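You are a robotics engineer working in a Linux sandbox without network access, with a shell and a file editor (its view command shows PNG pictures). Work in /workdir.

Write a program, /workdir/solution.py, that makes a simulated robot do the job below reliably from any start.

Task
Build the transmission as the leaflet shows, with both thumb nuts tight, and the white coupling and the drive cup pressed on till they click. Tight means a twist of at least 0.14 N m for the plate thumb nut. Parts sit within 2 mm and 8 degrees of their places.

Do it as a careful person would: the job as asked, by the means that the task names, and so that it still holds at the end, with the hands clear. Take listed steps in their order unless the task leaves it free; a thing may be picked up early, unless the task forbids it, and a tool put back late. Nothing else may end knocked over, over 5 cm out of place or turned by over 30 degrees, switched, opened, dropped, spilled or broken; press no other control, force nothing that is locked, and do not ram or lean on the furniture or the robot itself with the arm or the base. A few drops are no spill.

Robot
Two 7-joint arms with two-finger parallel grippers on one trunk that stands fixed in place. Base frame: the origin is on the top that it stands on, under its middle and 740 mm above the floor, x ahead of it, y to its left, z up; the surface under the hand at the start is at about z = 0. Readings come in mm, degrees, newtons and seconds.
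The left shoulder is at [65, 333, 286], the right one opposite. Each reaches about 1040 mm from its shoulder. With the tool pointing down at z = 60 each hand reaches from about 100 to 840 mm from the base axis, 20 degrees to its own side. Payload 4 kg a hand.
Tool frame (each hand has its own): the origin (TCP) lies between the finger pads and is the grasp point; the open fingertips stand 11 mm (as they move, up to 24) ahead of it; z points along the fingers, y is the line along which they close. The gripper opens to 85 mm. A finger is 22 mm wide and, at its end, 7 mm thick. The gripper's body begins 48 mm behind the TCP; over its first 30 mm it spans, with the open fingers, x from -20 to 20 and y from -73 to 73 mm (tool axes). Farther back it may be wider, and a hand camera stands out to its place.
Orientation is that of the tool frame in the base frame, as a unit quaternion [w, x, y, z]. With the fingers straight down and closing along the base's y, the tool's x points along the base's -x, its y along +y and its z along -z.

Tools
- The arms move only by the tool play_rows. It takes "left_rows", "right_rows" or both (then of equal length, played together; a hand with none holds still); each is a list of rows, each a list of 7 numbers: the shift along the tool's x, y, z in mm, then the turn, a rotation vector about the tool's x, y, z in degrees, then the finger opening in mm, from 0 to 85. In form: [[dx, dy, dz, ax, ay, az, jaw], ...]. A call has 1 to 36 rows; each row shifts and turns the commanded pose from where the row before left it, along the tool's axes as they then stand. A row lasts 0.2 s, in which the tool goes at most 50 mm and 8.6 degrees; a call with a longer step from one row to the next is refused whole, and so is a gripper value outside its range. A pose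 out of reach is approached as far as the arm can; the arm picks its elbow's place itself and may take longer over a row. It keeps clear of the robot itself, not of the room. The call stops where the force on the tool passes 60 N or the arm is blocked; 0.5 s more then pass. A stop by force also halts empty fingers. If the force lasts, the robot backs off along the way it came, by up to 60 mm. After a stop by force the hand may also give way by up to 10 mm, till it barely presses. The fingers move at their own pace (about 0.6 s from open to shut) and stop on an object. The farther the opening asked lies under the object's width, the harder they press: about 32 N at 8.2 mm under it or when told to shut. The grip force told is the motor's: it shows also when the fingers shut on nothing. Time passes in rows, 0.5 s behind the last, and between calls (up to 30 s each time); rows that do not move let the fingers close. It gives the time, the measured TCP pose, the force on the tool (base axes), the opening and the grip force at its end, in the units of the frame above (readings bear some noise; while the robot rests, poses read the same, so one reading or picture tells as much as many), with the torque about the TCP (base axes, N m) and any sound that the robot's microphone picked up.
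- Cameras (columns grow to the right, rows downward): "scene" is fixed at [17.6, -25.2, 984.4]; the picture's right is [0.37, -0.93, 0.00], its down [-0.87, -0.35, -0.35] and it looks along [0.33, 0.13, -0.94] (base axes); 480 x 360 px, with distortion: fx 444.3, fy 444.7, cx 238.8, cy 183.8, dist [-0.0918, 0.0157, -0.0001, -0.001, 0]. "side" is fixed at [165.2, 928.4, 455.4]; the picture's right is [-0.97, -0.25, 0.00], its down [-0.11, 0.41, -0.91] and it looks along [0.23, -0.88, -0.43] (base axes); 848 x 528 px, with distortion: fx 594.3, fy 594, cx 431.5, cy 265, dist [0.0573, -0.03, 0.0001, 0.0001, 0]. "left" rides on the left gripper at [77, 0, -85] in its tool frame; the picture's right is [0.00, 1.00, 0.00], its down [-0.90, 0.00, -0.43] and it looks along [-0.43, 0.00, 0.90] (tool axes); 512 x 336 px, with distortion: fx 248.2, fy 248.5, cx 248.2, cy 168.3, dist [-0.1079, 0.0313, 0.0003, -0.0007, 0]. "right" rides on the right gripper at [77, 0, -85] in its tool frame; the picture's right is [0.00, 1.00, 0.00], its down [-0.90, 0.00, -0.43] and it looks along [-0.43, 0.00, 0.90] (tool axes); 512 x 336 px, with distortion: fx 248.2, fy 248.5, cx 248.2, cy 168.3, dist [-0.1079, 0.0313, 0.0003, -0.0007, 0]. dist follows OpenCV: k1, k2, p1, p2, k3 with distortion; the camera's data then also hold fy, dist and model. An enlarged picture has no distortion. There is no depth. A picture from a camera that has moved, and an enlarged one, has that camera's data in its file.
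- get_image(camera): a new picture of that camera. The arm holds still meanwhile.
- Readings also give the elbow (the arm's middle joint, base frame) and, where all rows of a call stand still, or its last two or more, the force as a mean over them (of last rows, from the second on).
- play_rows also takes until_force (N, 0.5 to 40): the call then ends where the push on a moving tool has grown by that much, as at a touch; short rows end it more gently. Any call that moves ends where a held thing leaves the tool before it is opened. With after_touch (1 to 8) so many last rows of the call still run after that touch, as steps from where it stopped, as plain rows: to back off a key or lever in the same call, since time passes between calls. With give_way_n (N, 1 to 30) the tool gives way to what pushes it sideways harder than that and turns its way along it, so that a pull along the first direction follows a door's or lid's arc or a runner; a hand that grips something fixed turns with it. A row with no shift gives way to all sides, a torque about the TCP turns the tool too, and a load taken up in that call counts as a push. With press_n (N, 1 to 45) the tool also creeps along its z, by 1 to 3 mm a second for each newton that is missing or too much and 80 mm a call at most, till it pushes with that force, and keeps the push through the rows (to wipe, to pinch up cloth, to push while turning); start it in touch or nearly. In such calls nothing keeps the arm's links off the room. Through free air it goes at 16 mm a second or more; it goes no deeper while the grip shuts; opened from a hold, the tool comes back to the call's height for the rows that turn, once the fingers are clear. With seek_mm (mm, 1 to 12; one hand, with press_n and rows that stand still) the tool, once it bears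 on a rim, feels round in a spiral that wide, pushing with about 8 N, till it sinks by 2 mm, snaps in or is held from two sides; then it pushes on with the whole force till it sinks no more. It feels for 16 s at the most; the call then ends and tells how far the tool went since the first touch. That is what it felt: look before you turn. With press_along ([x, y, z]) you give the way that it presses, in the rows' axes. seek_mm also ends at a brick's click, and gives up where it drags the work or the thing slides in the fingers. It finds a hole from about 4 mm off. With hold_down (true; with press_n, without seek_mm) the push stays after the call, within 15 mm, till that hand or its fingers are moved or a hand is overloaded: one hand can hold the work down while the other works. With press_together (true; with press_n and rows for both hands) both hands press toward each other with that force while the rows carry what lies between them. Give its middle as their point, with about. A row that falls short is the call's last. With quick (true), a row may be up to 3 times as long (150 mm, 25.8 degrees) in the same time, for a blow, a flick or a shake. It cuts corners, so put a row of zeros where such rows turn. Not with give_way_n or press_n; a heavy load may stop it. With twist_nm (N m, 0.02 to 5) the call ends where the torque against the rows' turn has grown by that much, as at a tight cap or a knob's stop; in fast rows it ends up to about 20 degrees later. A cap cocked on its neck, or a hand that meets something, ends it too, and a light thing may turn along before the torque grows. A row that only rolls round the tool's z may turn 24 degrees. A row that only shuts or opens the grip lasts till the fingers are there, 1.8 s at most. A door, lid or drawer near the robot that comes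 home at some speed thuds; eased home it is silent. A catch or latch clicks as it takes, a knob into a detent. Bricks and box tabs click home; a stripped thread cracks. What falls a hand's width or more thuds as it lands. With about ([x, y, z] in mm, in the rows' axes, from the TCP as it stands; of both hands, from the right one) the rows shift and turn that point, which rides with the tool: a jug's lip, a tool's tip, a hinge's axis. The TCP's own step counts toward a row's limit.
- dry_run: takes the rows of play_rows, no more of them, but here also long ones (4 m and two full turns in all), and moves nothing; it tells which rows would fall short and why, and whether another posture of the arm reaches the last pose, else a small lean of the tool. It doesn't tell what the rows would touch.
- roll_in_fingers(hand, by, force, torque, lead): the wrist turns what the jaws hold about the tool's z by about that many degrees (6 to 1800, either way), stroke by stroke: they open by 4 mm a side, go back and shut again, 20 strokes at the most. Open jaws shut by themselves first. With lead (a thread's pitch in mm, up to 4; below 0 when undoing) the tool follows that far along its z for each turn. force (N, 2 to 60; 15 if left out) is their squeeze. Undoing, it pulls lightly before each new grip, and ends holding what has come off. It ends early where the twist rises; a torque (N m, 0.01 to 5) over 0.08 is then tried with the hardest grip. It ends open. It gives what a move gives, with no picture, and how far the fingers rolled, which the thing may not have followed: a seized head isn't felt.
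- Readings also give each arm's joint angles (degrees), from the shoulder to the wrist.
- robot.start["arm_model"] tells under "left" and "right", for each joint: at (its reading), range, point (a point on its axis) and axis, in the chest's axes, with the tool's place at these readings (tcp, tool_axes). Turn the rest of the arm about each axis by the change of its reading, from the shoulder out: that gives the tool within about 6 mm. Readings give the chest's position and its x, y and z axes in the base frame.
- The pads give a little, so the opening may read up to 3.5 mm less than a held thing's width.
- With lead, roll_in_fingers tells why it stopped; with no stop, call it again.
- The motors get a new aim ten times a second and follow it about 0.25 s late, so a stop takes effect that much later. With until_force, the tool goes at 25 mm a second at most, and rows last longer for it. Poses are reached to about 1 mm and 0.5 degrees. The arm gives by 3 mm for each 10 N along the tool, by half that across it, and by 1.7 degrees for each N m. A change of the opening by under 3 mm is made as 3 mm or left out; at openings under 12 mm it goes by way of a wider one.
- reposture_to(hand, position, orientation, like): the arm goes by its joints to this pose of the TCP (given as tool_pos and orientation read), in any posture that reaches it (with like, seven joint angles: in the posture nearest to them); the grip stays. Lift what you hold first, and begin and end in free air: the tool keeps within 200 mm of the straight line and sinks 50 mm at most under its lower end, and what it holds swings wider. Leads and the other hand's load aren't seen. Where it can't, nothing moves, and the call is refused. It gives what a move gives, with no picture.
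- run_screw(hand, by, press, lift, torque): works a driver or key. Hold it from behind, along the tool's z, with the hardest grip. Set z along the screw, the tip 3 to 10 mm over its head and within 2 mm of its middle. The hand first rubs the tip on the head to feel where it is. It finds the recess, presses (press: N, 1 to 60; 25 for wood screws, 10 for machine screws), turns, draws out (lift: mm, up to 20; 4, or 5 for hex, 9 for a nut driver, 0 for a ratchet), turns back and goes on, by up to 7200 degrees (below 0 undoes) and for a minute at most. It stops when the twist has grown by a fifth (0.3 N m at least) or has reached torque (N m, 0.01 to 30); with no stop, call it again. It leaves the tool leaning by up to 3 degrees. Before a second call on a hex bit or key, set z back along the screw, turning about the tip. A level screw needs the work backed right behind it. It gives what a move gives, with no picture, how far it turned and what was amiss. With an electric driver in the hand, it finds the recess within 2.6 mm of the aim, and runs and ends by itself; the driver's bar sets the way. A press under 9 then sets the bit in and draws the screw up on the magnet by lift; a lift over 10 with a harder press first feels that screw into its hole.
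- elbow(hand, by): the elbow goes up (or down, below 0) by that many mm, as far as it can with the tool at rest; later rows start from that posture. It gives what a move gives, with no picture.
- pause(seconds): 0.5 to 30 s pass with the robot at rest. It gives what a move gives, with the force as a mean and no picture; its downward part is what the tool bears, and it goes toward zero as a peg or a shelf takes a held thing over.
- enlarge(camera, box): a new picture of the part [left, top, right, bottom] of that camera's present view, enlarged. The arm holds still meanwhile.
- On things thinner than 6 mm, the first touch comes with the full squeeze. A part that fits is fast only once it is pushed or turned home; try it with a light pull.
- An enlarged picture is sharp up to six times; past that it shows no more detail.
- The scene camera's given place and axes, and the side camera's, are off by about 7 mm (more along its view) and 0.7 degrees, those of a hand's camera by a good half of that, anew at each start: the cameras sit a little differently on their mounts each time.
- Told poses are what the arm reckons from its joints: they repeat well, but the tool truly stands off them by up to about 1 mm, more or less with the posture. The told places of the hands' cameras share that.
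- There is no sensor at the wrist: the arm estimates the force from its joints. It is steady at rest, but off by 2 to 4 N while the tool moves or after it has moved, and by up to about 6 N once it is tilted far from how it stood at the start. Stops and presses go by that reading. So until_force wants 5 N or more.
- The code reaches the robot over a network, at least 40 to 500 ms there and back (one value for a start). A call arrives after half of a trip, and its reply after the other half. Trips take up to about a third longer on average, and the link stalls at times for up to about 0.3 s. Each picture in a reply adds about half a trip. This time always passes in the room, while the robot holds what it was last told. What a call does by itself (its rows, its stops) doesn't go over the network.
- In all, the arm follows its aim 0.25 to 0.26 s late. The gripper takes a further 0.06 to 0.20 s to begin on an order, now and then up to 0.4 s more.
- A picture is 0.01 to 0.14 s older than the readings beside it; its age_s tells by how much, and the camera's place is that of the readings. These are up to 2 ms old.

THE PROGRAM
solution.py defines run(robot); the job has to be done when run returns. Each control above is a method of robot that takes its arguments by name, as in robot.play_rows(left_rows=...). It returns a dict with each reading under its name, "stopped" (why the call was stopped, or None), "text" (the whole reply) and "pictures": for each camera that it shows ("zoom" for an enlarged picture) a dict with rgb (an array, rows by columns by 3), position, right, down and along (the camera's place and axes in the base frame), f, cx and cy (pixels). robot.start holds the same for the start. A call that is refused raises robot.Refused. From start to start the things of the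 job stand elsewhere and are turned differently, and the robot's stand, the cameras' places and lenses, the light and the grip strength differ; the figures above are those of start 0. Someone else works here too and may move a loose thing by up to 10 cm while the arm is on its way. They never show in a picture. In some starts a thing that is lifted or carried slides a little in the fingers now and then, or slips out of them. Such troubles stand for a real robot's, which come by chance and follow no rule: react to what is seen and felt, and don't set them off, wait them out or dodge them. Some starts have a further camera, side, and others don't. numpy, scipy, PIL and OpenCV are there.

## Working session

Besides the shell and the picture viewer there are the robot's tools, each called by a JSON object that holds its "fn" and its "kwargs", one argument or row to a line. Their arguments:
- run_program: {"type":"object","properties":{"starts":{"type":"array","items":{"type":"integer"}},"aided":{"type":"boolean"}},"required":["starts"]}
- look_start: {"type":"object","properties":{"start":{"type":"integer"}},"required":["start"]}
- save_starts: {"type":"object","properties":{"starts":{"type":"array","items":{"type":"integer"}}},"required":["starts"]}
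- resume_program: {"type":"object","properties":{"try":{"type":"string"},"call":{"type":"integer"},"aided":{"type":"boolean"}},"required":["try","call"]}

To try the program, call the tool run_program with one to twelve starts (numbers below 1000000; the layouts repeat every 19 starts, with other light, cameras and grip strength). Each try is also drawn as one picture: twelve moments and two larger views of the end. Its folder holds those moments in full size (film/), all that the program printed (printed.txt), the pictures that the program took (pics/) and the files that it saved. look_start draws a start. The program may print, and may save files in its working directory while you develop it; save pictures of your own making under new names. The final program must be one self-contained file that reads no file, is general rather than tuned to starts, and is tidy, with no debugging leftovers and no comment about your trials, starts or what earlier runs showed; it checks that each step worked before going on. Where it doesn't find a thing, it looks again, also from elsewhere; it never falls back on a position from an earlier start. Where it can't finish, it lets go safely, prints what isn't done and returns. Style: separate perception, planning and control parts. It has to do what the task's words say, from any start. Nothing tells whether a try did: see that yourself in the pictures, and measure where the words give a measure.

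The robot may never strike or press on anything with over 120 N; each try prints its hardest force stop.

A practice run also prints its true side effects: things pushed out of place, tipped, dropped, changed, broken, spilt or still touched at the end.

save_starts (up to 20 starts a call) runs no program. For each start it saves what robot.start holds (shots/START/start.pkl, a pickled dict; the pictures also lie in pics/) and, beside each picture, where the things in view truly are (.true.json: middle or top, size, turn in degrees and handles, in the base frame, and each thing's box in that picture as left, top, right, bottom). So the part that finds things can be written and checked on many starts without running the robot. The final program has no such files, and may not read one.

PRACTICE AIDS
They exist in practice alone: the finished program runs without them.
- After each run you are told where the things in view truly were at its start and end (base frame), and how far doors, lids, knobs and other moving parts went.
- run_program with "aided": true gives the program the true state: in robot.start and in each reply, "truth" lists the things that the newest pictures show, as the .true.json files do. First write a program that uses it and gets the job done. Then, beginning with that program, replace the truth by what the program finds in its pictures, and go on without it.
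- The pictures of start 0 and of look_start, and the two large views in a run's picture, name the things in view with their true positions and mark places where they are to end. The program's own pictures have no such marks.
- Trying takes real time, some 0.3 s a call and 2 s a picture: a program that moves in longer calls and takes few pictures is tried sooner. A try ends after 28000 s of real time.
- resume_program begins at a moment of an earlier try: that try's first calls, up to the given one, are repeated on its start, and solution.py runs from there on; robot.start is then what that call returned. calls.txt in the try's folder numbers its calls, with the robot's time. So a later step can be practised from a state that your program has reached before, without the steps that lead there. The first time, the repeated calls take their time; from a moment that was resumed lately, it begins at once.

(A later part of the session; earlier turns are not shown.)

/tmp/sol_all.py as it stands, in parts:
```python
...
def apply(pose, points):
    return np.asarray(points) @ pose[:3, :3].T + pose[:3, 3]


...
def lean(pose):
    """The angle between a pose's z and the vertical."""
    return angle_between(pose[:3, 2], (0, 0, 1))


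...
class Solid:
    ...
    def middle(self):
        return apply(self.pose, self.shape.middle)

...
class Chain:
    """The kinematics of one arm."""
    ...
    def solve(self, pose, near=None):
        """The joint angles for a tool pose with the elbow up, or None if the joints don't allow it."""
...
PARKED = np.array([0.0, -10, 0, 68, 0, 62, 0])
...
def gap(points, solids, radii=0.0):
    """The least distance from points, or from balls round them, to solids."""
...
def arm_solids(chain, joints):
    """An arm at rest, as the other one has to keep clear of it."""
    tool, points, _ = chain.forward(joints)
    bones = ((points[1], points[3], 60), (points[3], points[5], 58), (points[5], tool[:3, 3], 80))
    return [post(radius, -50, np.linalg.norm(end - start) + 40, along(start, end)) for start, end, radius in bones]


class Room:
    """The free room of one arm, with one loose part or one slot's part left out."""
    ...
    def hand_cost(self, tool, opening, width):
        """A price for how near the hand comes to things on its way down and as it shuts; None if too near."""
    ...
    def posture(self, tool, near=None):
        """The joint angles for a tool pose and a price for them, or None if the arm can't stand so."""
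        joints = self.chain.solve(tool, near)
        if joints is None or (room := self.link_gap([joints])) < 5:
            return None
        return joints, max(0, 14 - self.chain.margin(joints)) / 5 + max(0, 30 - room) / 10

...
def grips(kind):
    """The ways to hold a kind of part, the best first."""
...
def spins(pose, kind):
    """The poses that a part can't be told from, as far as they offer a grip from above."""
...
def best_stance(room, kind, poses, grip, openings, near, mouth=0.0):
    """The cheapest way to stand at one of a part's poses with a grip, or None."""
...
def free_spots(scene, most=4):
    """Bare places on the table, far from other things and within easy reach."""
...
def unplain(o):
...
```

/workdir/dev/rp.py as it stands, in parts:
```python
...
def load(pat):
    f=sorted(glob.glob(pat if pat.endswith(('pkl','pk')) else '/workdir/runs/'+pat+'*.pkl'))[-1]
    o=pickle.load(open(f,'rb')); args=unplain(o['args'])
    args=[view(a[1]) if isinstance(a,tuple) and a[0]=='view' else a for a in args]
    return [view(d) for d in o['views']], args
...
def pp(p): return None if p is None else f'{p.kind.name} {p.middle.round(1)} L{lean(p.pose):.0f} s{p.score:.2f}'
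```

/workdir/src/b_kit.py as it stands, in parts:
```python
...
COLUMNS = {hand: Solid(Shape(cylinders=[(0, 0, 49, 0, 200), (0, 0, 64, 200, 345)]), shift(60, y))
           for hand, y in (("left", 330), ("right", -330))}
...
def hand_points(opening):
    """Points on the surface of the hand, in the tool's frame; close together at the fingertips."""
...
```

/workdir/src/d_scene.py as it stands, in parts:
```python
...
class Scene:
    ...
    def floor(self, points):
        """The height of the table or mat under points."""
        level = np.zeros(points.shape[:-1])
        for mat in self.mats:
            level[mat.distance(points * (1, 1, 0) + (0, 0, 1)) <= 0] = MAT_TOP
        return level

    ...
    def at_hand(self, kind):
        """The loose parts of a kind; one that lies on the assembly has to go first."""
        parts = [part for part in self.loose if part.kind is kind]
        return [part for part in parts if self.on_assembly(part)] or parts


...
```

```bash
cd /workdir/dev; cat > pl.py <<'EOF'
from rp import *
def state(path):
    st=pickle.load(open('/workdir/runs/'+path+'.pkl','rb'))
    scene=unplain(st['scene'])
    chains={h:Chain(st['start'],h) for h in COLUMNS}
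    def rooms(hand,without=None):
        other=[h for h in chains if h!=hand][0]
        return Room(scene,hand,chains[hand],arm_solids(chains[other],PARKED),without)
    return scene,rooms,{h:PARKED for h in COLUMNS},st['busy']
if __name__=='__main__':
  for path in sys.argv[1:]:
    scene,rooms,post_,busy=state(path)
    slot=[s for s in scene.slots if not s.done][0]
    print(path,slot.name,[pp(p) for p in scene.at_hand(slot.kind)])
    part=scene.at_hand(slot.kind)[0]; kind=part.kind
    print(' axis',part.pose[:3,2],'floor',scene.floor(part.middle[None]),'spots',[s[:2,3] for s in free_spots(scene)])
    for g in grips(kind):
        out=[]
        for hand in COLUMNS:
            room=rooms(hand,part); n=[0,0,0,0,0]
            bestg=-9
            for pose in spins(part.pose,kind):
                tool=pose@g.tool
                if lean(tool)<88: continue
                n[0]+=1
                if room.chain.solve(tool) is None: continue
                n[1]+=1
                if room.posture(tool) is None: continue
                n[2]+=1
                cl=np.vstack([apply(tool,hand_points(g.width+9)),apply(tool,hand_points(g.width))])
                bestg=max(bestg,gap(cl,room.ground+room.built))
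                if room.hand_cost(tool,g.width+9,g.width) is not None: n[3]+=1
            seat=slot.pose(scene.base)
            pl=best_stance(room,kind,spins(seat,kind),g,[g.width+8],PARKED,slot.mouth)
            pl2=best_stance(room,kind,[p for s in free_spots(scene) for p in spins(s,kind)[::2]],g,[g.width+8],PARKED,slot.mouth)
            out.append(f'{hand} {n[:4]} gnd {bestg:.1f} slot {pl is not None} spot {pl2 is not None}')
        if abs(g.tilt)>=30: print('  ',g.tilt,g.width,f'{g.cost:.1f}',g.tool[:3,3],out)
EOF
python3 pl.py 016_start22/state0306 016_start5/state0162
```

```text
016_start22/state0306 sleeve at the axle end ['sleeve [235.8 232.9   7.8] L90 s0.47']
 axis [ 0.02 -1.   -0.  ] floor [0.] spots [array([180.,  60.]), array([160., 120.]), array([140., 180.]), array([ 180., -260.])]
   30 15.5 2.5 [ 7.81  0.   40.52] ['left [26, 25, 8, 0] gnd -9.0 slot True spot True', 'right [26, 12, 4, 0] gnd -9.0 slot True spot True']
   30 15.5 2.5 [ 4.34  0.   42.52] ['left [26, 25, 7, 0] gnd -9.0 slot True spot True', 'right [26, 12, 4, 0] gnd -9.0 slot True spot True']
   30 15.5 2.7 [ 7.81  0.   33.52] ['left [26, 23, 8, 0] gnd -9.0 slot True spot True', 'right [26, 12, 4, 0] gnd -9.0 slot True spot True']
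   30 15.5 2.7 [ 4.34  0.   35.52] ['left [26, 24, 8, 0] gnd -9.0 slot True spot True', 'right [26, 12, 4, 0] gnd -9.0 slot True spot True']
   40 15.5 3.3 [11.77  0.   38.81] ['left [26, 21, 7, 0] gnd -4.5 slot True spot True', 'right [26, 13, 4, 0] gnd -4.5 slot True spot True']
   40 15.5 3.3 [ 8.71  0.   41.38] ['left [26, 21, 7, 0] gnd -7.5 slot True spot True', 'right [26, 13, 4, 0] gnd -7.5 slot True spot True']
   40 15.5 3.5 [11.77  0.   31.81] ['left [26, 21, 7, 0] gnd -4.4 slot True spot True', 'right [26, 13, 4, 0] gnd -4.4 slot True spot True']
   40 15.5 3.5 [ 8.71  0.   34.38] ['left [26, 21, 7, 0] gnd -7.5 slot True spot True', 'right [26, 13, 4, 0] gnd -7.5 slot True spot True']
   30 15.5 3.7 [ 7.81  0.   44.72] ['left [26, 25, 7, 0] gnd -9.0 slot True spot True', 'right [26, 12, 4, 0] gnd -9.0 slot True spot True']
   30 15.5 3.7 [ 4.34  0.   46.72] ['left [26, 26, 7, 0] gnd -9.0 slot True spot True', 'right [26, 12, 4, 0] gnd -9.0 slot True spot True']
   50 15.5 4.2 [12.81  0.   39.5 ] ['left [26, 20, 10, 0] gnd -5.8 slot True spot True', 'right [26, 13, 6, 0] gnd -5.8 slot True spot True']
   50 15.5 4.2 [ 9.23  0.   39.1 ] ['left [26, 20, 10, 0] gnd -8.7 slot True spot True', 'right [26, 13, 6, 0] gnd -8.7 slot True spot True']
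   50 15.5 4.2 [ 6.93  0.   37.17] ['left [26, 20, 9, 0] gnd -9.0 slot True spot True', 'right [26, 13, 5, 0] gnd -9.0 slot True spot True']
   50 15.5 4.4 [12.81  0.   32.5 ] ['left [26, 20, 10, 0] gnd -5.1 slot True spot True', 'right [26, 13, 6, 0] gnd -5.1 slot True spot True']
   50 15.5 4.4 [ 9.23  0.   32.1 ] ['left [26, 20, 10, 0] gnd -8.6 slot True spot True', 'right [26, 13, 6, 0] gnd -8.6 slot True spot True']
   50 15.5 4.4 [ 6.93  0.   30.17] ['left [26, 20, 9, 0] gnd -9.0 slot True spot True', 'right [26, 13, 5, 0] gnd -9.0 slot False spot True']
   40 15.5 4.5 [11.77  0.   43.01] ['left [26, 21, 7, 0] gnd -5.8 slot True spot True', 'right [26, 13, 4, 0] gnd -5.8 slot True spot True']
   40 15.5 4.5 [ 8.71  0.   45.58] ['left [26, 21, 7, 0] gnd -7.5 slot True spot True', 'right [26, 13, 4, 0] gnd -7.5 slot True spot True']
   60 15.5 5.0 [16.52  0.   36.93] ['left [26, 20, 11, 0] gnd -3.4 slot True spot True', 'right [26, 13, 7, 0] gnd -3.4 slot False spot True']
   60 15.5 5.0 [12.92  0.   37.16] ['left [26, 19, 10, 0] gnd -5.8 slot True spot True', 'right [26, 13, 7, 0] gnd -5.8 slot True spot True']
   60 15.5 5.0 [10.33  0.   35.66] ['left [26, 19, 10, 0] gnd -8.4 slot True spot True', 'right [26, 13, 7, 0] gnd -8.4 slot False spot True']
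   -40 15.5 5.0 [-11.77   0.    38.81] ['left [26, 18, 4, 0] gnd -9.0 slot True spot True', 'right [26, 12, 3, 0] gnd -9.0 slot True spot True']
   -40 15.5 5.0 [-8.71  0.   41.38] ['left [26, 18, 4, 0] gnd -9.0 slot True spot True', 'right [26, 12, 3, 0] gnd -9.0 slot True spot True']
   60 15.5 5.2 [16.52  0.   29.93] ['left [26, 19, 10, 0] gnd -2.2 slot True spot True', 'right [26, 13, 7, 0] gnd -2.2 slot False spot False']
   60 15.5 5.2 [12.92  0.   30.16] ['left [26, 19, 10, 0] gnd -5.8 slot True spot True', 'right [26, 13, 7, 0] gnd -5.8 slot False spot True']
   60 15.5 5.2 [10.33  0.   28.66] ['left [26, 19, 10, 0] gnd -8.4 slot True spot True', 'right [26, 13, 7, 0] gnd -8.4 slot False spot False']
   -40 15.5 5.2 [-11.77   0.    31.81] ['left [26, 18, 4, 0] gnd -8.9 slot True spot True', 'right [26, 12, 3, 0] gnd -8.9 slot True spot True']
   -40 15.5 5.2 [-8.71  0.   34.38] ['left [26, 18, 4, 0] gnd -9.0 slot True spot True', 'right [26, 12, 3, 0] gnd -9.0 slot True spot True']
   50 15.5 5.4 [12.81  0.   43.7 ] ['left [26, 20, 10, 0] gnd -5.8 slot True spot True', 'right [26, 13, 6, 0] gnd -5.8 slot True spot True']
   50 15.5 5.4 [ 9.23  0.   43.3 ] ['left [26, 20, 10, 0] gnd -8.7 slot True spot True', 'right [26, 13, 6, 0] gnd -8.7 slot True spot True']
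   50 15.5 5.4 [ 6.93  0.   41.37] ['left [26, 20, 9, 0] gnd -9.0 slot True spot True', 'right [26, 13, 5, 0] gnd -9.0 slot True spot True']
   60 15.5 6.2 [16.52  0.   41.13] ['left [26, 20, 10, 0] gnd -5.8 slot True spot True', 'right [26, 13, 6, 0] gnd -5.8 slot True spot True']
   60 15.5 6.2 [12.92  0.   41.36] ['left [26, 20, 10, 0] gnd -5.8 slot True spot True', 'right [26, 13, 6, 0] gnd -5.8 slot True spot True']
   60 15.5 6.2 [10.33  0.   39.86] ['left [26, 19, 10, 0] gnd -8.4 slot True spot True', 'right [26, 13, 7, 0] gnd -8.4 slot True spot True']
   -40 15.5 6.2 [-11.77   0.    43.01] ['left [26, 18, 4, 0] gnd -9.0 slot True spot True', 'right [26, 12, 3, 0] gnd -9.0 slot True spot True']
   -40 15.5 6.2 [-8.71  0.   45.58] ['left [26, 18, 4, 0] gnd -9.0 slot True spot True', 'right [26, 12, 3, 0] gnd -9.0 slot True spot True']
   75 15.5 6.2 [17.7   0.   33.13] ['left [26, 14, 6, 0] gnd -3.6 slot True spot False', 'right [26, 20, 9, 0] gnd -3.6 slot False spot False']
   75 15.5 6.2 [14.8   0.   32.35] ['left [26, 14, 6, 0] gnd -3.7 slot True spot False', 'right [26, 20, 10, 0] gnd -3.7 slot False spot False']
   75 15.5 6.5 [21.12  0.   24.98] ['left [26, 15, 7, 0] gnd 0.4 slot True spot False', 'right [26, 19, 8, 1] gnd 2.7 slot False spot False']
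   75 15.5 6.5 [17.7   0.   26.13] ['left [26, 14, 6, 0] gnd -0.8 slot True spot False', 'right [26, 20, 9, 0] gnd -0.7 slot False spot False']
   75 15.5 6.5 [14.8   0.   25.35] ['left [26, 14, 6, 0] gnd -3.7 slot True spot False', 'right [26, 20, 10, 0] gnd -3.6 slot False spot False']
   75 15.5 6.5 [21.12  0.   31.98] ['left [26, 15, 7, 0] gnd -1.3 slot True spot False', 'right [26, 20, 9, 0] gnd -1.3 slot False spot False']
   75 15.5 7.5 [17.7   0.   37.33] ['left [26, 15, 6, 0] gnd -5.8 slot True spot False', 'right [26, 19, 9, 0] gnd -5.4 slot True spot False']
   75 15.5 7.5 [14.8   0.   36.55] ['left [26, 14, 6, 0] gnd -5.8 slot True spot False', 'right [26, 19, 10, 0] gnd -5.8 slot False spot False']
   90 15.5 7.5 [18.27  0.   28.  ] ['left [26, 16, 7, 0] gnd -2.8 slot False spot False', 'right [26, 19, 9, 0] gnd -2.2 slot False spot False']
   -60 15.5 7.5 [-16.52   0.    36.93] ['left [26, 19, 10, 0] gnd -6.6 slot True spot False', 'right [26, 13, 7, 0] gnd -3.4 slot False spot False']
   -60 15.5 7.5 [-12.92   0.    37.16] ['left [26, 18, 9, 0] gnd -9.0 slot True spot False', 'right [26, 13, 7, 0] gnd -5.8 slot False spot False']
   -60 15.5 7.5 [-10.33   0.    35.66] ['left [26, 18, 9, 0] gnd -9.0 slot True spot False', 'right [26, 13, 7, 0] gnd -8.4 slot False spot False']
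   90 15.5 7.7 [18.27  0.   21.  ] ['left [26, 16, 7, 0] gnd -2.8 slot False spot False', 'right [26, 19, 9, 1] gnd 1.5 slot False spot False']
   -60 15.5 7.7 [-16.52   0.    29.93] ['left [26, 18, 9, 0] gnd -6.7 slot True spot False', 'right [26, 13, 7, 0] gnd -2.2 slot False spot False']
   -60 15.5 7.7 [-12.92   0.    30.16] ['left [26, 18, 9, 0] gnd -9.0 slot True spot False', 'right [26, 13, 7, 0] gnd -5.8 slot False spot False']
   -60 15.5 7.7 [-10.33   0.    28.66] ['left [26, 18, 9, 0] gnd -9.0 slot True spot False', 'right [26, 13, 7, 0] gnd -8.4 slot False spot False']
   90 15.5 8.0 [21.27  0.   28.  ] ['left [26, 16, 7, 0] gnd -2.2 slot False spot False', 'right [26, 19, 9, 0] gnd -2.1 slot False spot False']
   90 15.5 8.2 [21.27  0.   21.  ] ['left [26, 16, 7, 0] gnd 0.1 slot False spot False', 'right [26, 19, 9, 1] gnd 1.5 slot False spot False']
   75 15.5 8.2 [21.12  0.   36.18] ['left [26, 16, 7, 0] gnd -5.4 slot True spot False', 'right [26, 19, 9, 0] gnd -2.1 slot False spot False']
   90 15.5 8.7 [18.27  0.   32.2 ] ['left [26, 15, 7, 0] gnd -6.2 slot False spot False', 'right [26, 19, 9, 0] gnd -5.1 slot False spot False']
   -60 15.5 8.7 [-16.52   0.    41.13] ['left [26, 19, 9, 0] gnd -6.7 slot True spot False', 'right [26, 13, 6, 0] gnd -5.8 slot False spot False']
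   -60 15.5 8.7 [-12.92   0.    41.36] ['left [26, 19, 9, 0] gnd -9.0 slot True spot False', 'right [26, 13, 6, 0] gnd -5.8 slot True spot False']
   -60 15.5 8.7 [-10.33   0.    39.86] ['left [26, 18, 9, 0] gnd -9.0 slot True spot False', 'right [26, 13, 7, 0] gnd -8.4 slot True spot False']
   90 15.5 9.2 [21.27  0.   32.2 ] ['left [26, 15, 7, 0] gnd -6.2 slot False spot False', 'right [26, 19, 8, 0] gnd -2.1 slot False spot False']
   -90 15.5 11.2 [-18.27   0.    28.  ] ['left [26, 16, 7, 0] gnd -2.8 slot False spot False', 'right [26, 19, 9, 0] gnd -2.2 slot False spot False']
   -90 15.5 11.4 [-18.27   0.    21.  ] ['left [26, 16, 7, 0] gnd -2.8 slot False spot False', 'right [26, 19, 9, 1] gnd 1.5 slot False spot False']
   -90 15.5 11.8 [-21.27   0.    28.  ] ['left [26, 16, 7, 0] gnd -2.2 slot False spot False', 'right [26, 19, 9, 0] gnd -0.5 slot False spot False']
   -90 15.5 11.9 [-21.27   0.    21.  ] ['left [26, 16, 7, 0] gnd 0.1 slot False spot False', 'right [26, 19, 9, 1] gnd 1.5 slot False spot False']
   -90 15.5 12.5 [-18.27   0.    32.2 ] ['left [26, 15, 7, 0] gnd -6.2 slot False spot False', 'right [26, 19, 9, 0] gnd -2.8 slot False spot False']
   -90 15.5 13.0 [-21.27   0.    32.2 ] ['left [26, 15, 7, 0] gnd -6.2 slot False spot False', 'right [26, 19, 9, 0] gnd -0.5 slot False spot False']
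016_start5/state0162 small gear ['small gear [139.3 285.7  11.8] L89 s0.47']
 axis [-1.   -0.06  0.01] floor [0.] spots [array([140.,   0.]), array([420., -40.]), array([140.,  80.]), array([ 140., -140.])]
   30 7.5 2.5 [ 7.8   0.   63.51] ['left [13, 10, 6, 0] gnd -9.0 slot True spot True', 'right [13, 8, 0, 0] gnd -9.0 slot True spot True']
   30 7.5 2.5 [ 4.33  0.   65.51] ['left [13, 11, 7, 0] gnd -9.0 slot True spot True', 'right [13, 8, 0, 0] gnd -9.0 slot True spot True']
   30 7.5 2.7 [ 7.8   0.   60.51] ['left [13, 10, 6, 0] gnd -9.0 slot True spot True', 'right [13, 8, 0, 0] gnd -9.0 slot True spot True']
   30 7.5 2.7 [ 4.33  0.   62.51] ['left [13, 10, 6, 0] gnd -9.0 slot True spot True', 'right [13, 8, 0, 0] gnd -9.0 slot True spot True']
   40 7.5 3.3 [11.76  0.   61.79] ['left [13, 8, 3, 0] gnd -6.4 slot True spot True', 'right [13, 8, 0, 0] gnd -9.0 slot True spot True']
   40 7.5 3.3 [ 8.7   0.   64.37] ['left [13, 8, 3, 0] gnd -9.0 slot True spot True', 'right [13, 8, 0, 0] gnd -9.0 slot True spot True']
   40 7.5 3.5 [11.76  0.   58.79] ['left [13, 8, 2, 0] gnd -6.5 slot True spot True', 'right [13, 8, 0, 0] gnd -9.0 slot True spot True']
   40 7.5 3.5 [ 8.7   0.   61.37] ['left [13, 8, 3, 0] gnd -9.0 slot True spot True', 'right [13, 8, 0, 0] gnd -9.0 slot True spot True']
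   30 7.5 3.7 [ 7.8   0.   68.01] ['left [13, 11, 7, 0] gnd -9.0 slot True spot True', 'right [13, 8, 0, 0] gnd -9.0 slot True spot True']
   30 7.5 3.7 [ 4.33  0.   70.01] ['left [13, 11, 7, 0] gnd -9.0 slot True spot True', 'right [13, 8, 0, 0] gnd -9.0 slot True spot True']
   50 7.5 4.2 [12.8   0.   62.49] ['left [13, 7, 0, 0] gnd -9.0 slot True spot True', 'right [13, 8, 0, 0] gnd -9.0 slot True spot True']
   50 7.5 4.2 [ 9.21  0.   62.09] ['left [13, 7, 0, 0] gnd -9.0 slot True spot True', 'right [13, 8, 0, 0] gnd -9.0 slot True spot True']
   50 7.5 4.2 [ 6.91  0.   60.16] ['left [13, 7, 0, 0] gnd -9.0 slot True spot True', 'right [13, 8, 0, 0] gnd -9.0 slot True spot True']
   50 7.5 4.4 [12.8   0.   59.49] ['left [13, 7, 0, 0] gnd -9.0 slot True spot True', 'right [13, 8, 0, 0] gnd -9.0 slot True spot True']
   50 7.5 4.4 [ 9.21  0.   59.09] ['left [13, 7, 0, 0] gnd -9.0 slot True spot True', 'right [13, 8, 0, 0] gnd -9.0 slot True spot True']
   50 7.5 4.4 [ 6.91  0.   57.16] ['left [13, 7, 0, 0] gnd -9.0 slot True spot True', 'right [13, 8, 0, 0] gnd -9.0 slot True spot True']
   40 7.5 4.5 [11.76  0.   66.29] ['left [13, 8, 3, 0] gnd -6.4 slot True spot True', 'right [13, 8, 0, 0] gnd -9.0 slot True spot True']
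   40 7.5 4.5 [ 8.7   0.   68.87] ['left [13, 8, 4, 0] gnd -9.0 slot True spot True', 'right [13, 8, 0, 0] gnd -9.0 slot True spot True']
   30 23 4.8 [ 7.69  0.   38.31] ['left [13, 9, 4, 0] gnd -9.0 slot True spot True', 'right [13, 9, 0, 0] gnd -9.0 slot True spot True']
   30 23 4.8 [ 4.22  0.   40.31] ['left [13, 9, 4, 0] gnd -9.0 slot True spot True', 'right [13, 9, 0, 0] gnd -9.0 slot True spot True']
   60 7.5 5.0 [16.51  0.   59.92] ['left [13, 7, 0, 0] gnd -9.0 slot True spot True', 'right [13, 8, 1, 0] gnd -4.4 slot True spot True']
   60 7.5 5.0 [12.91  0.   60.15] ['left [13, 7, 0, 0] gnd -9.0 slot True spot True', 'right [13, 8, 1, 0] gnd -7.5 slot True spot True']
   60 7.5 5.0 [10.31  0.   58.65] ['left [13, 7, 0, 0] gnd -9.0 slot True spot True', 'right [13, 8, 1, 0] gnd -9.0 slot True spot True']
   -40 7.5 5.0 [-11.76   0.    61.79] ['left [13, 8, 3, 0] gnd -6.4 slot True spot True', 'right [13, 7, 0, 0] gnd -9.0 slot True spot True']
   -40 7.5 5.0 [-8.7   0.   64.37] ['left [13, 8, 3, 0] gnd -9.0 slot True spot True', 'right [13, 7, 0, 0] gnd -9.0 slot True spot True']
   30 23 5.0 [ 7.69  0.   38.31] ['left [13, 9, 4, 0] gnd -9.0 slot True spot True', 'right [13, 9, 0, 0] gnd -9.0 slot True spot True']
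   30 23 5.0 [ 4.22  0.   40.31] ['left [13, 9, 4, 0] gnd -9.0 slot True spot True', 'right [13, 9, 0, 0] gnd -9.0 slot True spot True']
   60 7.5 5.2 [16.51  0.   56.92] ['left [13, 7, 0, 0] gnd -9.0 slot True spot True', 'right [13, 8, 1, 0] gnd -4.4 slot True spot True']
   60 7.5 5.2 [12.91  0.   57.15] ['left [13, 7, 0, 0] gnd -9.0 slot True spot True', 'right [13, 8, 1, 0] gnd -7.5 slot True spot True']
   60 7.5 5.2 [10.31  0.   55.65] ['left [13, 6, 0, 0] gnd -9.0 slot True spot True', 'right [13, 8, 1, 0] gnd -9.0 slot True spot True']
   -40 7.5 5.2 [-11.76   0.    58.79] ['left [13, 8, 2, 0] gnd -6.5 slot True spot True', 'right [13, 7, 0, 0] gnd -9.0 slot True spot True']
   -40 7.5 5.2 [-8.7   0.   61.37] ['left [13, 8, 3, 0] gnd -9.0 slot True spot True', 'right [13, 7, 0, 0] gnd -9.0 slot True spot True']
   30 23 5.2 [ 7.69  0.   39.81] ['left [13, 9, 4, 0] gnd -9.0 slot True spot True', 'right [13, 9, 0, 0] gnd -9.0 slot True spot True']
   30 23 5.2 [ 4.22  0.   41.81] ['left [13, 9, 4, 0] gnd -9.0 slot True spot True', 'right [13, 9, 0, 0] gnd -9.0 slot True spot True']
   50 7.5 5.4 [12.8   0.   66.99] ['left [13, 7, 0, 0] gnd -9.0 slot True spot True', 'right [13, 8, 0, 0] gnd -9.0 slot True spot True']
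   50 7.5 5.4 [ 9.21  0.   66.59] ['left [13, 7, 0, 0] gnd -9.0 slot True spot True', 'right [13, 8, 0, 0] gnd -9.0 slot True spot True']
   50 7.5 5.4 [ 6.91  0.   64.66] ['left [13, 7, 0, 0] gnd -9.0 slot True spot True', 'right [13, 8, 0, 0] gnd -9.0 slot True spot True']
   40 23 5.6 [11.62  0.   36.63] ['left [13, 7, 0, 0] gnd -9.0 slot True spot True', 'right [13, 8, 0, 0] gnd -9.0 slot True spot True']
   40 23 5.6 [ 8.55  0.   39.2 ] ['left [13, 7, 1, 0] gnd -9.0 slot True spot True', 'right [13, 8, 0, 0] gnd -9.0 slot True spot True']
   40 23 5.8 [11.62  0.   36.63] ['left [13, 7, 0, 0] gnd -9.0 slot True spot True', 'right [13, 8, 0, 0] gnd -9.0 slot True spot True']
   40 23 5.8 [ 8.55  0.   39.2 ] ['left [13, 7, 1, 0] gnd -9.0 slot True spot True', 'right [13, 8, 0, 0] gnd -9.0 slot True spot True']
   40 23 6.0 [11.62  0.   38.13] ['left [13, 7, 0, 0] gnd -9.0 slot True spot True', 'right [13, 8, 0, 0] gnd -9.0 slot True spot True']
   40 23 6.0 [ 8.55  0.   40.7 ] ['left [13, 7, 1, 0] gnd -9.0 slot True spot True', 'right [13, 8, 0, 0] gnd -9.0 slot True spot True']
   60 7.5 6.2 [16.51  0.   64.42] ['left [13, 7, 0, 0] gnd -9.0 slot True spot True', 'right [13, 8, 0, 0] gnd -9.0 slot True spot True']
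   60 7.5 6.2 [12.91  0.   64.65] ['left [13, 7, 0, 0] gnd -9.0 slot True spot True', 'right [13, 8, 0, 0] gnd -9.0 slot True spot True']
   60 7.5 6.2 [10.31  0.   63.15] ['left [13, 7, 0, 0] gnd -9.0 slot True spot True', 'right [13, 8, 1, 0] gnd -9.0 slot True spot True']
   -40 7.5 6.2 [-11.76   0.    66.29] ['left [13, 8, 3, 0] gnd -6.4 slot True spot True', 'right [13, 7, 0, 0] gnd -9.0 slot True spot True']
   -40 7.5 6.2 [-8.7   0.   68.87] ['left [13, 8, 4, 0] gnd -9.0 slot True spot True', 'right [13, 7, 0, 0] gnd -9.0 slot True spot True']
   75 7.5 6.2 [17.68  0.   56.13] ['left [13, 6, 1, 0] gnd -5.0 slot True spot True', 'right [13, 8, 2, 0] gnd -3.1 slot True spot True']
   75 7.5 6.2 [14.79  0.   55.35] ['left [13, 6, 1, 0] gnd -7.1 slot True spot False', 'right [13, 8, 2, 0] gnd -5.7 slot True spot False']
   75 7.5 6.3 [21.1   0.   54.97] ['left [13, 6, 1, 0] gnd -2.6 slot True spot False', 'right [13, 7, 2, 0] gnd -0.2 slot True spot False']
   75 7.5 6.5 [21.1   0.   51.97] ['left [13, 6, 1, 0] gnd -2.7 slot True spot False', 'right [13, 7, 2, 0] gnd -0.2 slot True spot False']
   75 7.5 6.5 [17.68  0.   53.13] ['left [13, 6, 1, 0] gnd -5.1 slot True spot True', 'right [13, 8, 2, 0] gnd -3.2 slot True spot True']
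   75 7.5 6.5 [14.79  0.   52.35] ['left [13, 6, 1, 0] gnd -7.1 slot True spot False', 'right [13, 8, 2, 0] gnd -5.7 slot True spot False']
   50 23 6.5 [12.63  0.   37.34] ['left [13, 7, 0, 0] gnd -9.0 slot True spot True', 'right [13, 8, 0, 0] gnd -9.0 slot True spot True']
   50 23 6.5 [ 9.04  0.   36.95] ['left [13, 7, 0, 0] gnd -9.0 slot True spot True', 'right [13, 8, 0, 0] gnd -9.0 slot True spot True']
   50 23 6.5 [ 6.74  0.   35.02] ['left [13, 6, 0, 0] gnd -9.0 slot True spot True', 'right [13, 8, 0, 0] gnd -9.0 slot True spot True']
   50 23 6.7 [12.63  0.   37.34] ['left [13, 7, 0, 0] gnd -9.0 slot True spot True', 'right [13, 8, 0, 0] gnd -9.0 slot True spot True']
   50 23 6.7 [ 9.04  0.   36.95] ['left [13, 7, 0, 0] gnd -9.0 slot True spot True', 'right [13, 8, 0, 0] gnd -9.0 slot True spot True']
   50 23 6.7 [ 6.74  0.   35.02] ['left [13, 6, 0, 0] gnd -9.0 slot True spot True', 'right [13, 8, 0, 0] gnd -9.0 slot True spot True']
   50 23 6.9 [12.63  0.   38.84] ['left [13, 7, 0, 0] gnd -9.0 slot True spot True', 'right [13, 8, 0, 0] gnd -9.0 slot True spot True']
   50 23 6.9 [ 9.04  0.   38.45] ['left [13, 7, 0, 0] gnd -9.0 slot True spot True', 'right [13, 8, 0, 0] gnd -9.0 slot True spot True']
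   50 23 6.9 [ 6.74  0.   36.52] ['left [13, 6, 0, 0] gnd -9.0 slot True spot True', 'right [13, 8, 0, 0] gnd -9.0 slot True spot True']
   60 23 7.3 [16.31  0.   34.81] ['left [13, 6, 0, 0] gnd -9.0 slot True spot True', 'right [13, 8, 1, 0] gnd -8.1 slot True spot True']
   60 23 7.3 [12.72  0.   35.04] ['left [13, 6, 0, 0] gnd -9.0 slot True spot True', 'right [13, 8, 1, 0] gnd -9.0 slot True spot True']
   60 23 7.3 [10.12  0.   33.54] ['left [13, 6, 0, 0] gnd -9.0 slot True spot True', 'right [13, 8, 1, 0] gnd -9.0 slot True spot True']
   -40 23 7.3 [-11.62   0.    36.63] ['left [13, 7, 0, 0] gnd -9.0 slot True spot True', 'right [13, 7, 0, 0] gnd -9.0 slot True spot True']
   -40 23 7.3 [-8.55  0.   39.2 ] ['left [13, 7, 1, 0] gnd -9.0 slot True spot True', 'right [13, 7, 0, 0] gnd -9.0 slot True spot True']
   75 7.5 7.5 [17.68  0.   60.63] ['left [13, 6, 1, 0] gnd -5.0 slot True spot True', 'right [13, 8, 2, 0] gnd -3.1 slot True spot True']
   75 7.5 7.5 [14.79  0.   59.85] ['left [13, 6, 1, 0] gnd -7.0 slot True spot False', 'right [13, 8, 2, 0] gnd -5.6 slot True spot False']
   90 7.5 7.5 [18.26  0.   51.  ] ['left [13, 7, 2, 0] gnd -3.4 slot False spot False', 'right [13, 7, 2, 0] gnd -3.4 slot True spot False']
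   -60 7.5 7.5 [-16.51   0.    59.92] ['left [13, 7, 0, 0] gnd -9.0 slot True spot True', 'right [13, 7, 0, 0] gnd -9.0 slot True spot True']
   -60 7.5 7.5 [-12.91   0.    60.15] ['left [13, 7, 0, 0] gnd -9.0 slot True spot True', 'right [13, 7, 0, 0] gnd -9.0 slot True spot True']
   -60 7.5 7.5 [-10.31   0.    58.65] ['left [13, 7, 0, 0] gnd -9.0 slot True spot True', 'right [13, 7, 0, 0] gnd -9.0 slot True spot True']
   60 23 7.5 [16.31  0.   34.81] ['left [13, 6, 0, 0] gnd -9.0 slot True spot True', 'right [13, 8, 1, 0] gnd -8.1 slot True spot True']
   60 23 7.5 [12.72  0.   35.04] ['left [13, 6, 0, 0] gnd -9.0 slot True spot True', 'right [13, 8, 1, 0] gnd -9.0 slot True spot True']
   60 23 7.5 [10.12  0.   33.54] ['left [13, 6, 0, 0] gnd -9.0 slot True spot True', 'right [13, 8, 1, 0] gnd -9.0 slot True spot True']
   -40 23 7.5 [-11.62   0.    36.63] ['left [13, 7, 0, 0] gnd -9.0 slot True spot True', 'right [13, 7, 0, 0] gnd -9.0 slot True spot True']
   -40 23 7.5 [-8.55  0.   39.2 ] ['left [13, 7, 1, 0] gnd -9.0 slot True spot True', 'right [13, 7, 0, 0] gnd -9.0 slot True spot True']
   90 7.5 7.7 [18.26  0.   48.  ] ['left [13, 7, 2, 0] gnd -3.5 slot False spot False', 'right [13, 7, 2, 0] gnd -3.5 slot True spot False']
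   -60 7.5 7.7 [-16.51   0.    56.92] ['left [13, 7, 0, 0] gnd -9.0 slot True spot True', 'right [13, 7, 0, 0] gnd -9.0 slot True spot True']
   -60 7.5 7.7 [-12.91   0.    57.15] ['left [13, 7, 0, 0] gnd -9.0 slot True spot True', 'right [13, 7, 0, 0] gnd -9.0 slot True spot True']
   -60 7.5 7.7 [-10.31   0.    55.65] ['left [13, 6, 0, 0] gnd -9.0 slot True spot True', 'right [13, 7, 0, 0] gnd -9.0 slot True spot True']
   60 23 7.7 [16.31  0.   36.31] ['left [13, 6, 0, 0] gnd -9.0 slot True spot True', 'right [13, 8, 1, 0] gnd -8.1 slot True spot True']
   60 23 7.7 [12.72  0.   36.54] ['left [13, 6, 0, 0] gnd -9.0 slot True spot True', 'right [13, 8, 1, 0] gnd -9.0 slot True spot True']
   60 23 7.7 [10.12  0.   35.04] ['left [13, 6, 0, 0] gnd -9.0 slot True spot True', 'right [13, 8, 1, 0] gnd -9.0 slot True spot True']
   -40 23 7.7 [-11.62   0.    38.13] ['left [13, 7, 0, 0] gnd -9.0 slot True spot True', 'right [13, 7, 0, 0] gnd -9.0 slot True spot True']
   -40 23 7.7 [-8.55  0.   40.7 ] ['left [13, 7, 1, 0] gnd -9.0 slot True spot True', 'right [13, 7, 0, 0] gnd -9.0 slot True spot True']
   90 7.5 8.0 [21.26  0.   51.  ] ['left [13, 7, 2, 0] gnd -1.3 slot False spot False', 'right [13, 7, 2, 0] gnd -1.3 slot True spot False']
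   75 7.5 8.1 [21.1   0.   59.47] ['left [13, 7, 1, 0] gnd -2.6 slot True spot True', 'right [13, 7, 2, 0] gnd -0.1 slot True spot True']
   90 7.5 8.2 [21.26  0.   48.  ] ['left [13, 7, 2, 0] gnd -1.3 slot False spot False', 'right [13, 7, 2, 0] gnd -1.3 slot True spot False']
   75 23 8.6 [17.47  0.   31.07] ['left [13, 6, 1, 0] gnd -9.0 slot True spot False', 'right [13, 8, 2, 0] gnd -6.8 slot False spot False']
   75 23 8.6 [14.57  0.   30.29] ['left [13, 6, 1, 0] gnd -9.0 slot True spot False', 'right [13, 8, 2, 0] gnd -9.0 slot False spot False']
   90 7.5 8.7 [18.26  0.   55.5 ] ['left [13, 7, 2, 0] gnd -3.4 slot False spot False', 'right [13, 7, 2, 0] gnd -3.4 slot True spot False']
   -60 7.5 8.7 [-16.51   0.    64.42] ['left [13, 7, 0, 0] gnd -9.0 slot True spot True', 'right [13, 7, 0, 0] gnd -9.0 slot True spot True']
   -60 7.5 8.7 [-12.91   0.    64.65] ['left [13, 7, 0, 0] gnd -9.0 slot True spot True', 'right [13, 7, 0, 0] gnd -9.0 slot True spot True']
   -60 7.5 8.7 [-10.31   0.    63.15] ['left [13, 7, 0, 0] gnd -9.0 slot True spot True', 'right [13, 7, 0, 0] gnd -9.0 slot True spot True']
   75 23 8.8 [17.47  0.   31.07] ['left [13, 6, 1, 0] gnd -9.0 slot True spot False', 'right [13, 8, 2, 0] gnd -6.8 slot False spot False']
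   75 23 8.8 [14.57  0.   30.29] ['left [13, 6, 1, 0] gnd -9.0 slot True spot False', 'right [13, 8, 2, 0] gnd -9.0 slot False spot False']
   75 23 8.9 [17.47  0.   32.57] ['left [13, 6, 1, 0] gnd -9.0 slot True spot False', 'right [13, 8, 2, 0] gnd -6.8 slot False spot False']
   75 23 8.9 [14.57  0.   31.79] ['left [13, 6, 1, 0] gnd -9.0 slot True spot False', 'right [13, 8, 2, 0] gnd -9.0 slot False spot False']
   75 23 9.0 [20.89  0.   29.91] ['left [13, 6, 1, 0] gnd -8.0 slot True spot False', 'right [13, 7, 2, 0] gnd -3.8 slot False spot False']
   90 7.5 9.2 [21.26  0.   55.5 ] ['left [13, 7, 2, 0] gnd -1.3 slot False spot False', 'right [13, 7, 2, 0] gnd -1.3 slot True spot False']
   75 23 9.2 [20.89  0.   29.91] ['left [13, 6, 1, 0] gnd -8.0 slot True spot False', 'right [13, 7, 2, 0] gnd -3.8 slot False spot False']
   75 23 9.6 [20.89  0.   31.41] ['left [13, 6, 1, 0] gnd -7.9 slot True spot False', 'right [13, 7, 2, 0] gnd -3.8 slot False spot False']
   90 23 9.8 [18.03  0.   26.  ] ['left [13, 7, 3, 0] gnd -8.7 slot False spot False', 'right [13, 7, 4, 0] gnd 0.4 slot False spot False']
   -60 23 9.8 [-16.31   0.    34.81] ['left [13, 6, 0, 0] gnd -9.0 slot False spot False', 'right [13, 7, 0, 0] gnd -9.0 slot True spot False']
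   -60 23 9.8 [-12.72   0.    35.04] ['left [13, 6, 0, 0] gnd -9.0 slot True spot False', 'right [13, 7, 0, 0] gnd -9.0 slot True spot False']
   -60 23 9.8 [-10.12   0.    33.54] ['left [13, 6, 0, 0] gnd -9.0 slot True spot False', 'right [13, 7, 0, 0] gnd -9.0 slot True spot False']
   90 23 10.0 [18.03  0.   26.  ] ['left [13, 7, 3, 0] gnd -8.7 slot False spot False', 'right [13, 7, 4, 0] gnd 0.4 slot False spot False']
   -60 23 10.0 [-16.31   0.    34.81] ['left [13, 6, 0, 0] gnd -9.0 slot False spot False', 'right [13, 7, 0, 0] gnd -9.0 slot True spot False']
   -60 23 10.0 [-12.72   0.    35.04] ['left [13, 6, 0, 0] gnd -9.0 slot True spot False', 'right [13, 7, 0, 0] gnd -9.0 slot True spot False']
   -60 23 10.0 [-10.12   0.    33.54] ['left [13, 6, 0, 0] gnd -9.0 slot True spot False', 'right [13, 7, 0, 0] gnd -9.0 slot True spot False']
   90 23 10.2 [18.03  0.   27.5 ] ['left [13, 7, 3, 0] gnd -8.7 slot False spot False', 'right [13, 7, 4, 0] gnd 0.4 slot False spot False']
   -60 23 10.2 [-16.31   0.    36.31] ['left [13, 6, 0, 0] gnd -9.0 slot False spot False', 'right [13, 7, 0, 0] gnd -9.0 slot True spot False']
   -60 23 10.2 [-12.72   0.    36.54] ['left [13, 6, 0, 0] gnd -9.0 slot True spot False', 'right [13, 7, 0, 0] gnd -9.0 slot True spot False']
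   -60 23 10.2 [-10.12   0.    35.04] ['left [13, 6, 0, 0] gnd -9.0 slot True spot False', 'right [13, 7, 0, 0] gnd -9.0 slot True spot False']
   90 23 10.3 [21.03  0.   26.  ] ['left [13, 7, 3, 0] gnd -6.6 slot False spot False', 'right [13, 7, 4, 0] gnd 3.3 slot False spot False']
   90 23 10.5 [21.03  0.   26.  ] ['left [13, 7, 3, 0] gnd -6.6 slot False spot False', 'right [13, 7, 4, 0] gnd 3.3 slot False spot False']
   90 23 10.7 [21.03  0.   27.5 ] ['left [13, 7, 3, 0] gnd -6.6 slot False spot False', 'right [13, 7, 4, 0] gnd 3.3 slot False spot False']
   -90 7.5 11.2 [-18.26   0.    51.  ] ['left [13, 7, 2, 0] gnd -3.4 slot False spot False', 'right [13, 7, 2, 0] gnd -3.4 slot False spot False']
   -90 7.5 11.4 [-18.26   0.    48.  ] ['left [13, 7, 2, 0] gnd -3.5 slot False spot False', 'right [13, 7, 2, 0] gnd -3.5 slot False spot False']
   -90 7.5 11.7 [-21.26   0.    51.  ] ['left [13, 7, 2, 0] gnd -1.3 slot False spot False', 'right [13, 7, 2, 0] gnd -1.3 slot False spot False']
   -90 7.5 11.9 [-21.26   0.    48.  ] ['left [13, 7, 2, 0] gnd -1.3 slot False spot False', 'right [13, 7, 2, 0] gnd -1.3 slot False spot False']
   -90 7.5 12.4 [-18.26   0.    55.5 ] ['left [13, 7, 2, 0] gnd -3.4 slot False spot False', 'right [13, 7, 2, 0] gnd -3.4 slot False spot False']
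   -90 7.5 12.9 [-21.26   0.    55.5 ] ['left [13, 7, 2, 0] gnd -1.3 slot False spot False', 'right [13, 7, 2, 0] gnd -1.3 slot False spot False']
   -90 23 13.6 [-18.03   0.    26.  ] ['left [13, 7, 3, 0] gnd -8.7 slot False spot False', 'right [13, 7, 4, 0] gnd 0.4 slot False spot False']
   -90 23 13.8 [-18.03   0.    26.  ] ['left [13, 7, 3, 0] gnd -8.7 slot False spot False', 'right [13, 7, 4, 0] gnd 0.4 slot False spot False']
   -90 23 13.9 [-18.03   0.    27.5 ] ['left [13, 7, 3, 0] gnd -8.7 slot False spot False', 'right [13, 7, 4, 0] gnd 0.4 slot False spot False']
   -90 23 14.1 [-21.03   0.    26.  ] ['left [13, 7, 3, 0] gnd -6.6 slot False spot False', 'right [13, 7, 4, 0] gnd 3.3 slot False spot False']
   -90 23 14.2 [-21.03   0.    26.  ] ['left [13, 7, 3, 0] gnd -6.6 slot False spot False', 'right [13, 7, 4, 0] gnd 3.3 slot False spot False']
   -90 23 14.4 [-21.03   0.    27.5 ] ['left [13, 7, 3, 0] gnd -6.6 slot False spot False', 'right [13, 7, 4, 0] gnd 3.3 slot False spot False']
```

View /workdir/start0/pics/000_right.png

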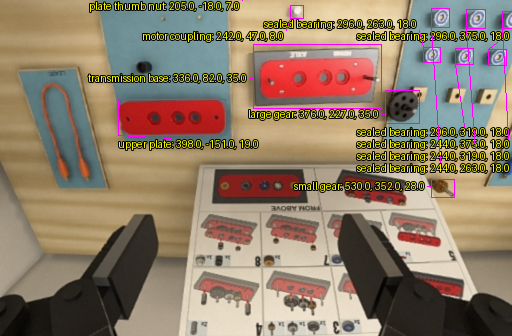

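```bash
cd /workdir; grep -h PLAN runs/016_start1/printed.txt | cut -c1-170 | head -20; ls runs/016_start1/film | head -30; grep -h "PLAN" runs/016_start0/printed.txt | cut -c1-170
```

```text
[74 t122] PLAN lower motor bearing 4.4s right from [285.25 317.68  17.22] lean 0 tilt 0 w 22 open 38 cost 2.3 
[106 t200] PLAN lower motor bearing 4.7s right from [284.32 261.22  17.57] lean 0 tilt 0 w 22 open 38 cost 2.3 
[136 t250] PLAN lower idler bearing 1.7s right from [282.76 205.06  17.74] lean 0 tilt 0 w 22 open 38 cost 0.9 
[165 t281] PLAN lower axle bearing 0.7s right from [233.84 318.6   17.52] lean 0 tilt 0 w 22 open 38 cost 0.8 
[194 t312] PLAN small gear 1.7s right from [260.79 411.29  28.04] lean 0 tilt 15 w 7.5 open 23.5 cost 2.1 
[223 t347] PLAN idler gear 9.3s right from [169.83 384.15  23.96] lean 0 tilt 30 w 7.5 open 23.5 cost 5.5 
[259 t419] PLAN large gear 2.4s left from [464.46 355.98  24.41] lean 37 tilt 22 w 7.5 open 23.5 cost 3.4 
[295 t479] PLAN sleeve at the motor end 1.3s left from [238.85 -35.9   16.09] lean 0 tilt 0 w 15.5 open 31.5 cost 0.0 
[324 t515] PLAN sleeve at the axle end 22.2s left from [238.01 140.23   8.83] lean 89 tilt 75 w 15.5 open 31.5 cost 12.8 
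[358 t593] PLAN upper plate 0.1s left from [ 398.79 -201.6    18.99] lean 0 tilt 0 w 56 open 72 cost 0.3 
[387 t627] PLAN upper motor bearing 1.8s right from [232.33 262.56  17.59] lean 0 tilt 0 w 22 open 38 cost 2.3 
[417 t669] PLAN upper idler bearing 1.3s right from [230.75 206.6   17.46] lean 0 tilt 0 w 22 open 38 cost 0.9 
[446 t699] PLAN upper axle bearing 1.0s right from [287.92 319.61  17.55] lean 0 tilt 0 w 22 open 38 cost 0.8 
[475 t733] PLAN thumb nut at the motor end 2.1s right from [191.29  58.05   7.01] lean 0 tilt 0 w 20 open 36 cost 0.0 
[518 t948] PLAN thumb nut at the axle end 6.4s right from [446.43 -83.17   7.22] lean 0 tilt 0 w 20 open 36 cost 3.1 
00_0s.png
01_30s.png
02_59s.png
03_99s.png
04_169s.png
05_232s.png
06_303s.png
07_380s.png
08_479s.png
09_600s.png
10_832s.png
11_1055s.png
[74 t128] PLAN lower motor bearing 3.8s right from [295.53 317.93  17.8 ] lean 0 tilt 0 w 22 open 38 cost 2.3 
[104 t201] PLAN lower idler bearing 0.8s right from [243.23 318.15  17.73] lean 0 tilt 0 w 22 open 38 cost 0.8 
[135 t240] PLAN lower idler bearing 1.1s right from [297.48 262.36  18.51] lean 0 tilt 0 w 22 open 38 cost 0.8 
[164 t281] PLAN lower axle bearing 1.0s right from [245.65 262.24  18.49] lean 0 tilt 0 w 22 open 38 cost 0.8 
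[193 t313] PLAN small gear 5.3s left from [529.61 350.96  28.24] lean 0 tilt -5 w 7.5 open 23.5 cost 4.6 
[224 t361] PLAN idler gear 4.7s left from [176.98 468.11  24.01] lean 0 tilt -22 w 7.5 open 23.5 cost 5.2 
[253 t408] PLAN large gear 1.0s left from [377.3  226.61  35.61] lean 0 tilt 0 w 7.5 open 23.5 cost 0.0 
[282 t444] PLAN large gear 1.2s left from [374.42 226.58  35.35] lean 0 tilt 0 w 7.5 open 23.5 cost 0.0 
[311 t486] PLAN sleeve at the motor end 0.9s right from [204.91 225.67  22.82] lean 0 tilt 0 w 15.5 open 31.5 cost 1.5 
[341 t530] PLAN sleeve at the axle end 9.2s right from [104.69 227.16  15.61] lean 0 tilt -15 w 15.5 open 31.5 cost 4.5 
[372 t584] PLAN upper plate 0.1s right from [ 398.9  -151.4    18.71] lean 0 tilt 0 w 56 open 72 cost 0.8 
[401 t625] PLAN upper motor bearing 1.1s right from [340.64 195.14   3.75] lean 0 tilt 0 w 22 open 38 cost 0.0 
[430 t657] PLAN upper idler bearing 17.6s right from [243.14 374.32  17.6 ] lean 0 tilt 5 w 22 open 38 cost 3.7 
[462 t718] PLAN upper idler bearing 15.1s right from [308.7  334.68  10.61] lean 0 tilt 0 w 22 open 38 cost 4.7 
[492 t776] PLAN upper axle bearing 12.8s left from [295.72 373.83  17.94] lean 0 tilt -5 w 22 open 38 cost 7.4 
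[522 t827] PLAN thumb nut at the motor end 0.8s left from [205.36 -18.68   6.83] lean 0 tilt 0 w 20 open 36 cost 0.1 
[566 t1046] PLAN thumb nut at the axle end 2.3s left from [185.63  84.72   6.66] lean 0 tilt -5 w 20 open 36 cost 1.8 
[596 t1080] PLAN thumb nut at the axle end 0.8s left from [338.8    7.43  75.27] lean 1 tilt 0 w 20 open 36 cost 0.0 
[627 t1117] PLAN thumb nut at the axle end 0.7s left from [338.72   7.38  75.07] lean 1 tilt 0 w 20 open 36 cost 0.1 
[672 t1337] PLAN drive cup 0.5s left from [ 319.11 -186.41   17.56] lean 0 tilt 0 w 18 open 34 cost 0.0 
[712 t1382] PLAN coupling 0.6s left from [243.31  46.43   6.84] lean 0 tilt 0 w 16 open 32 cost 0.9 
```

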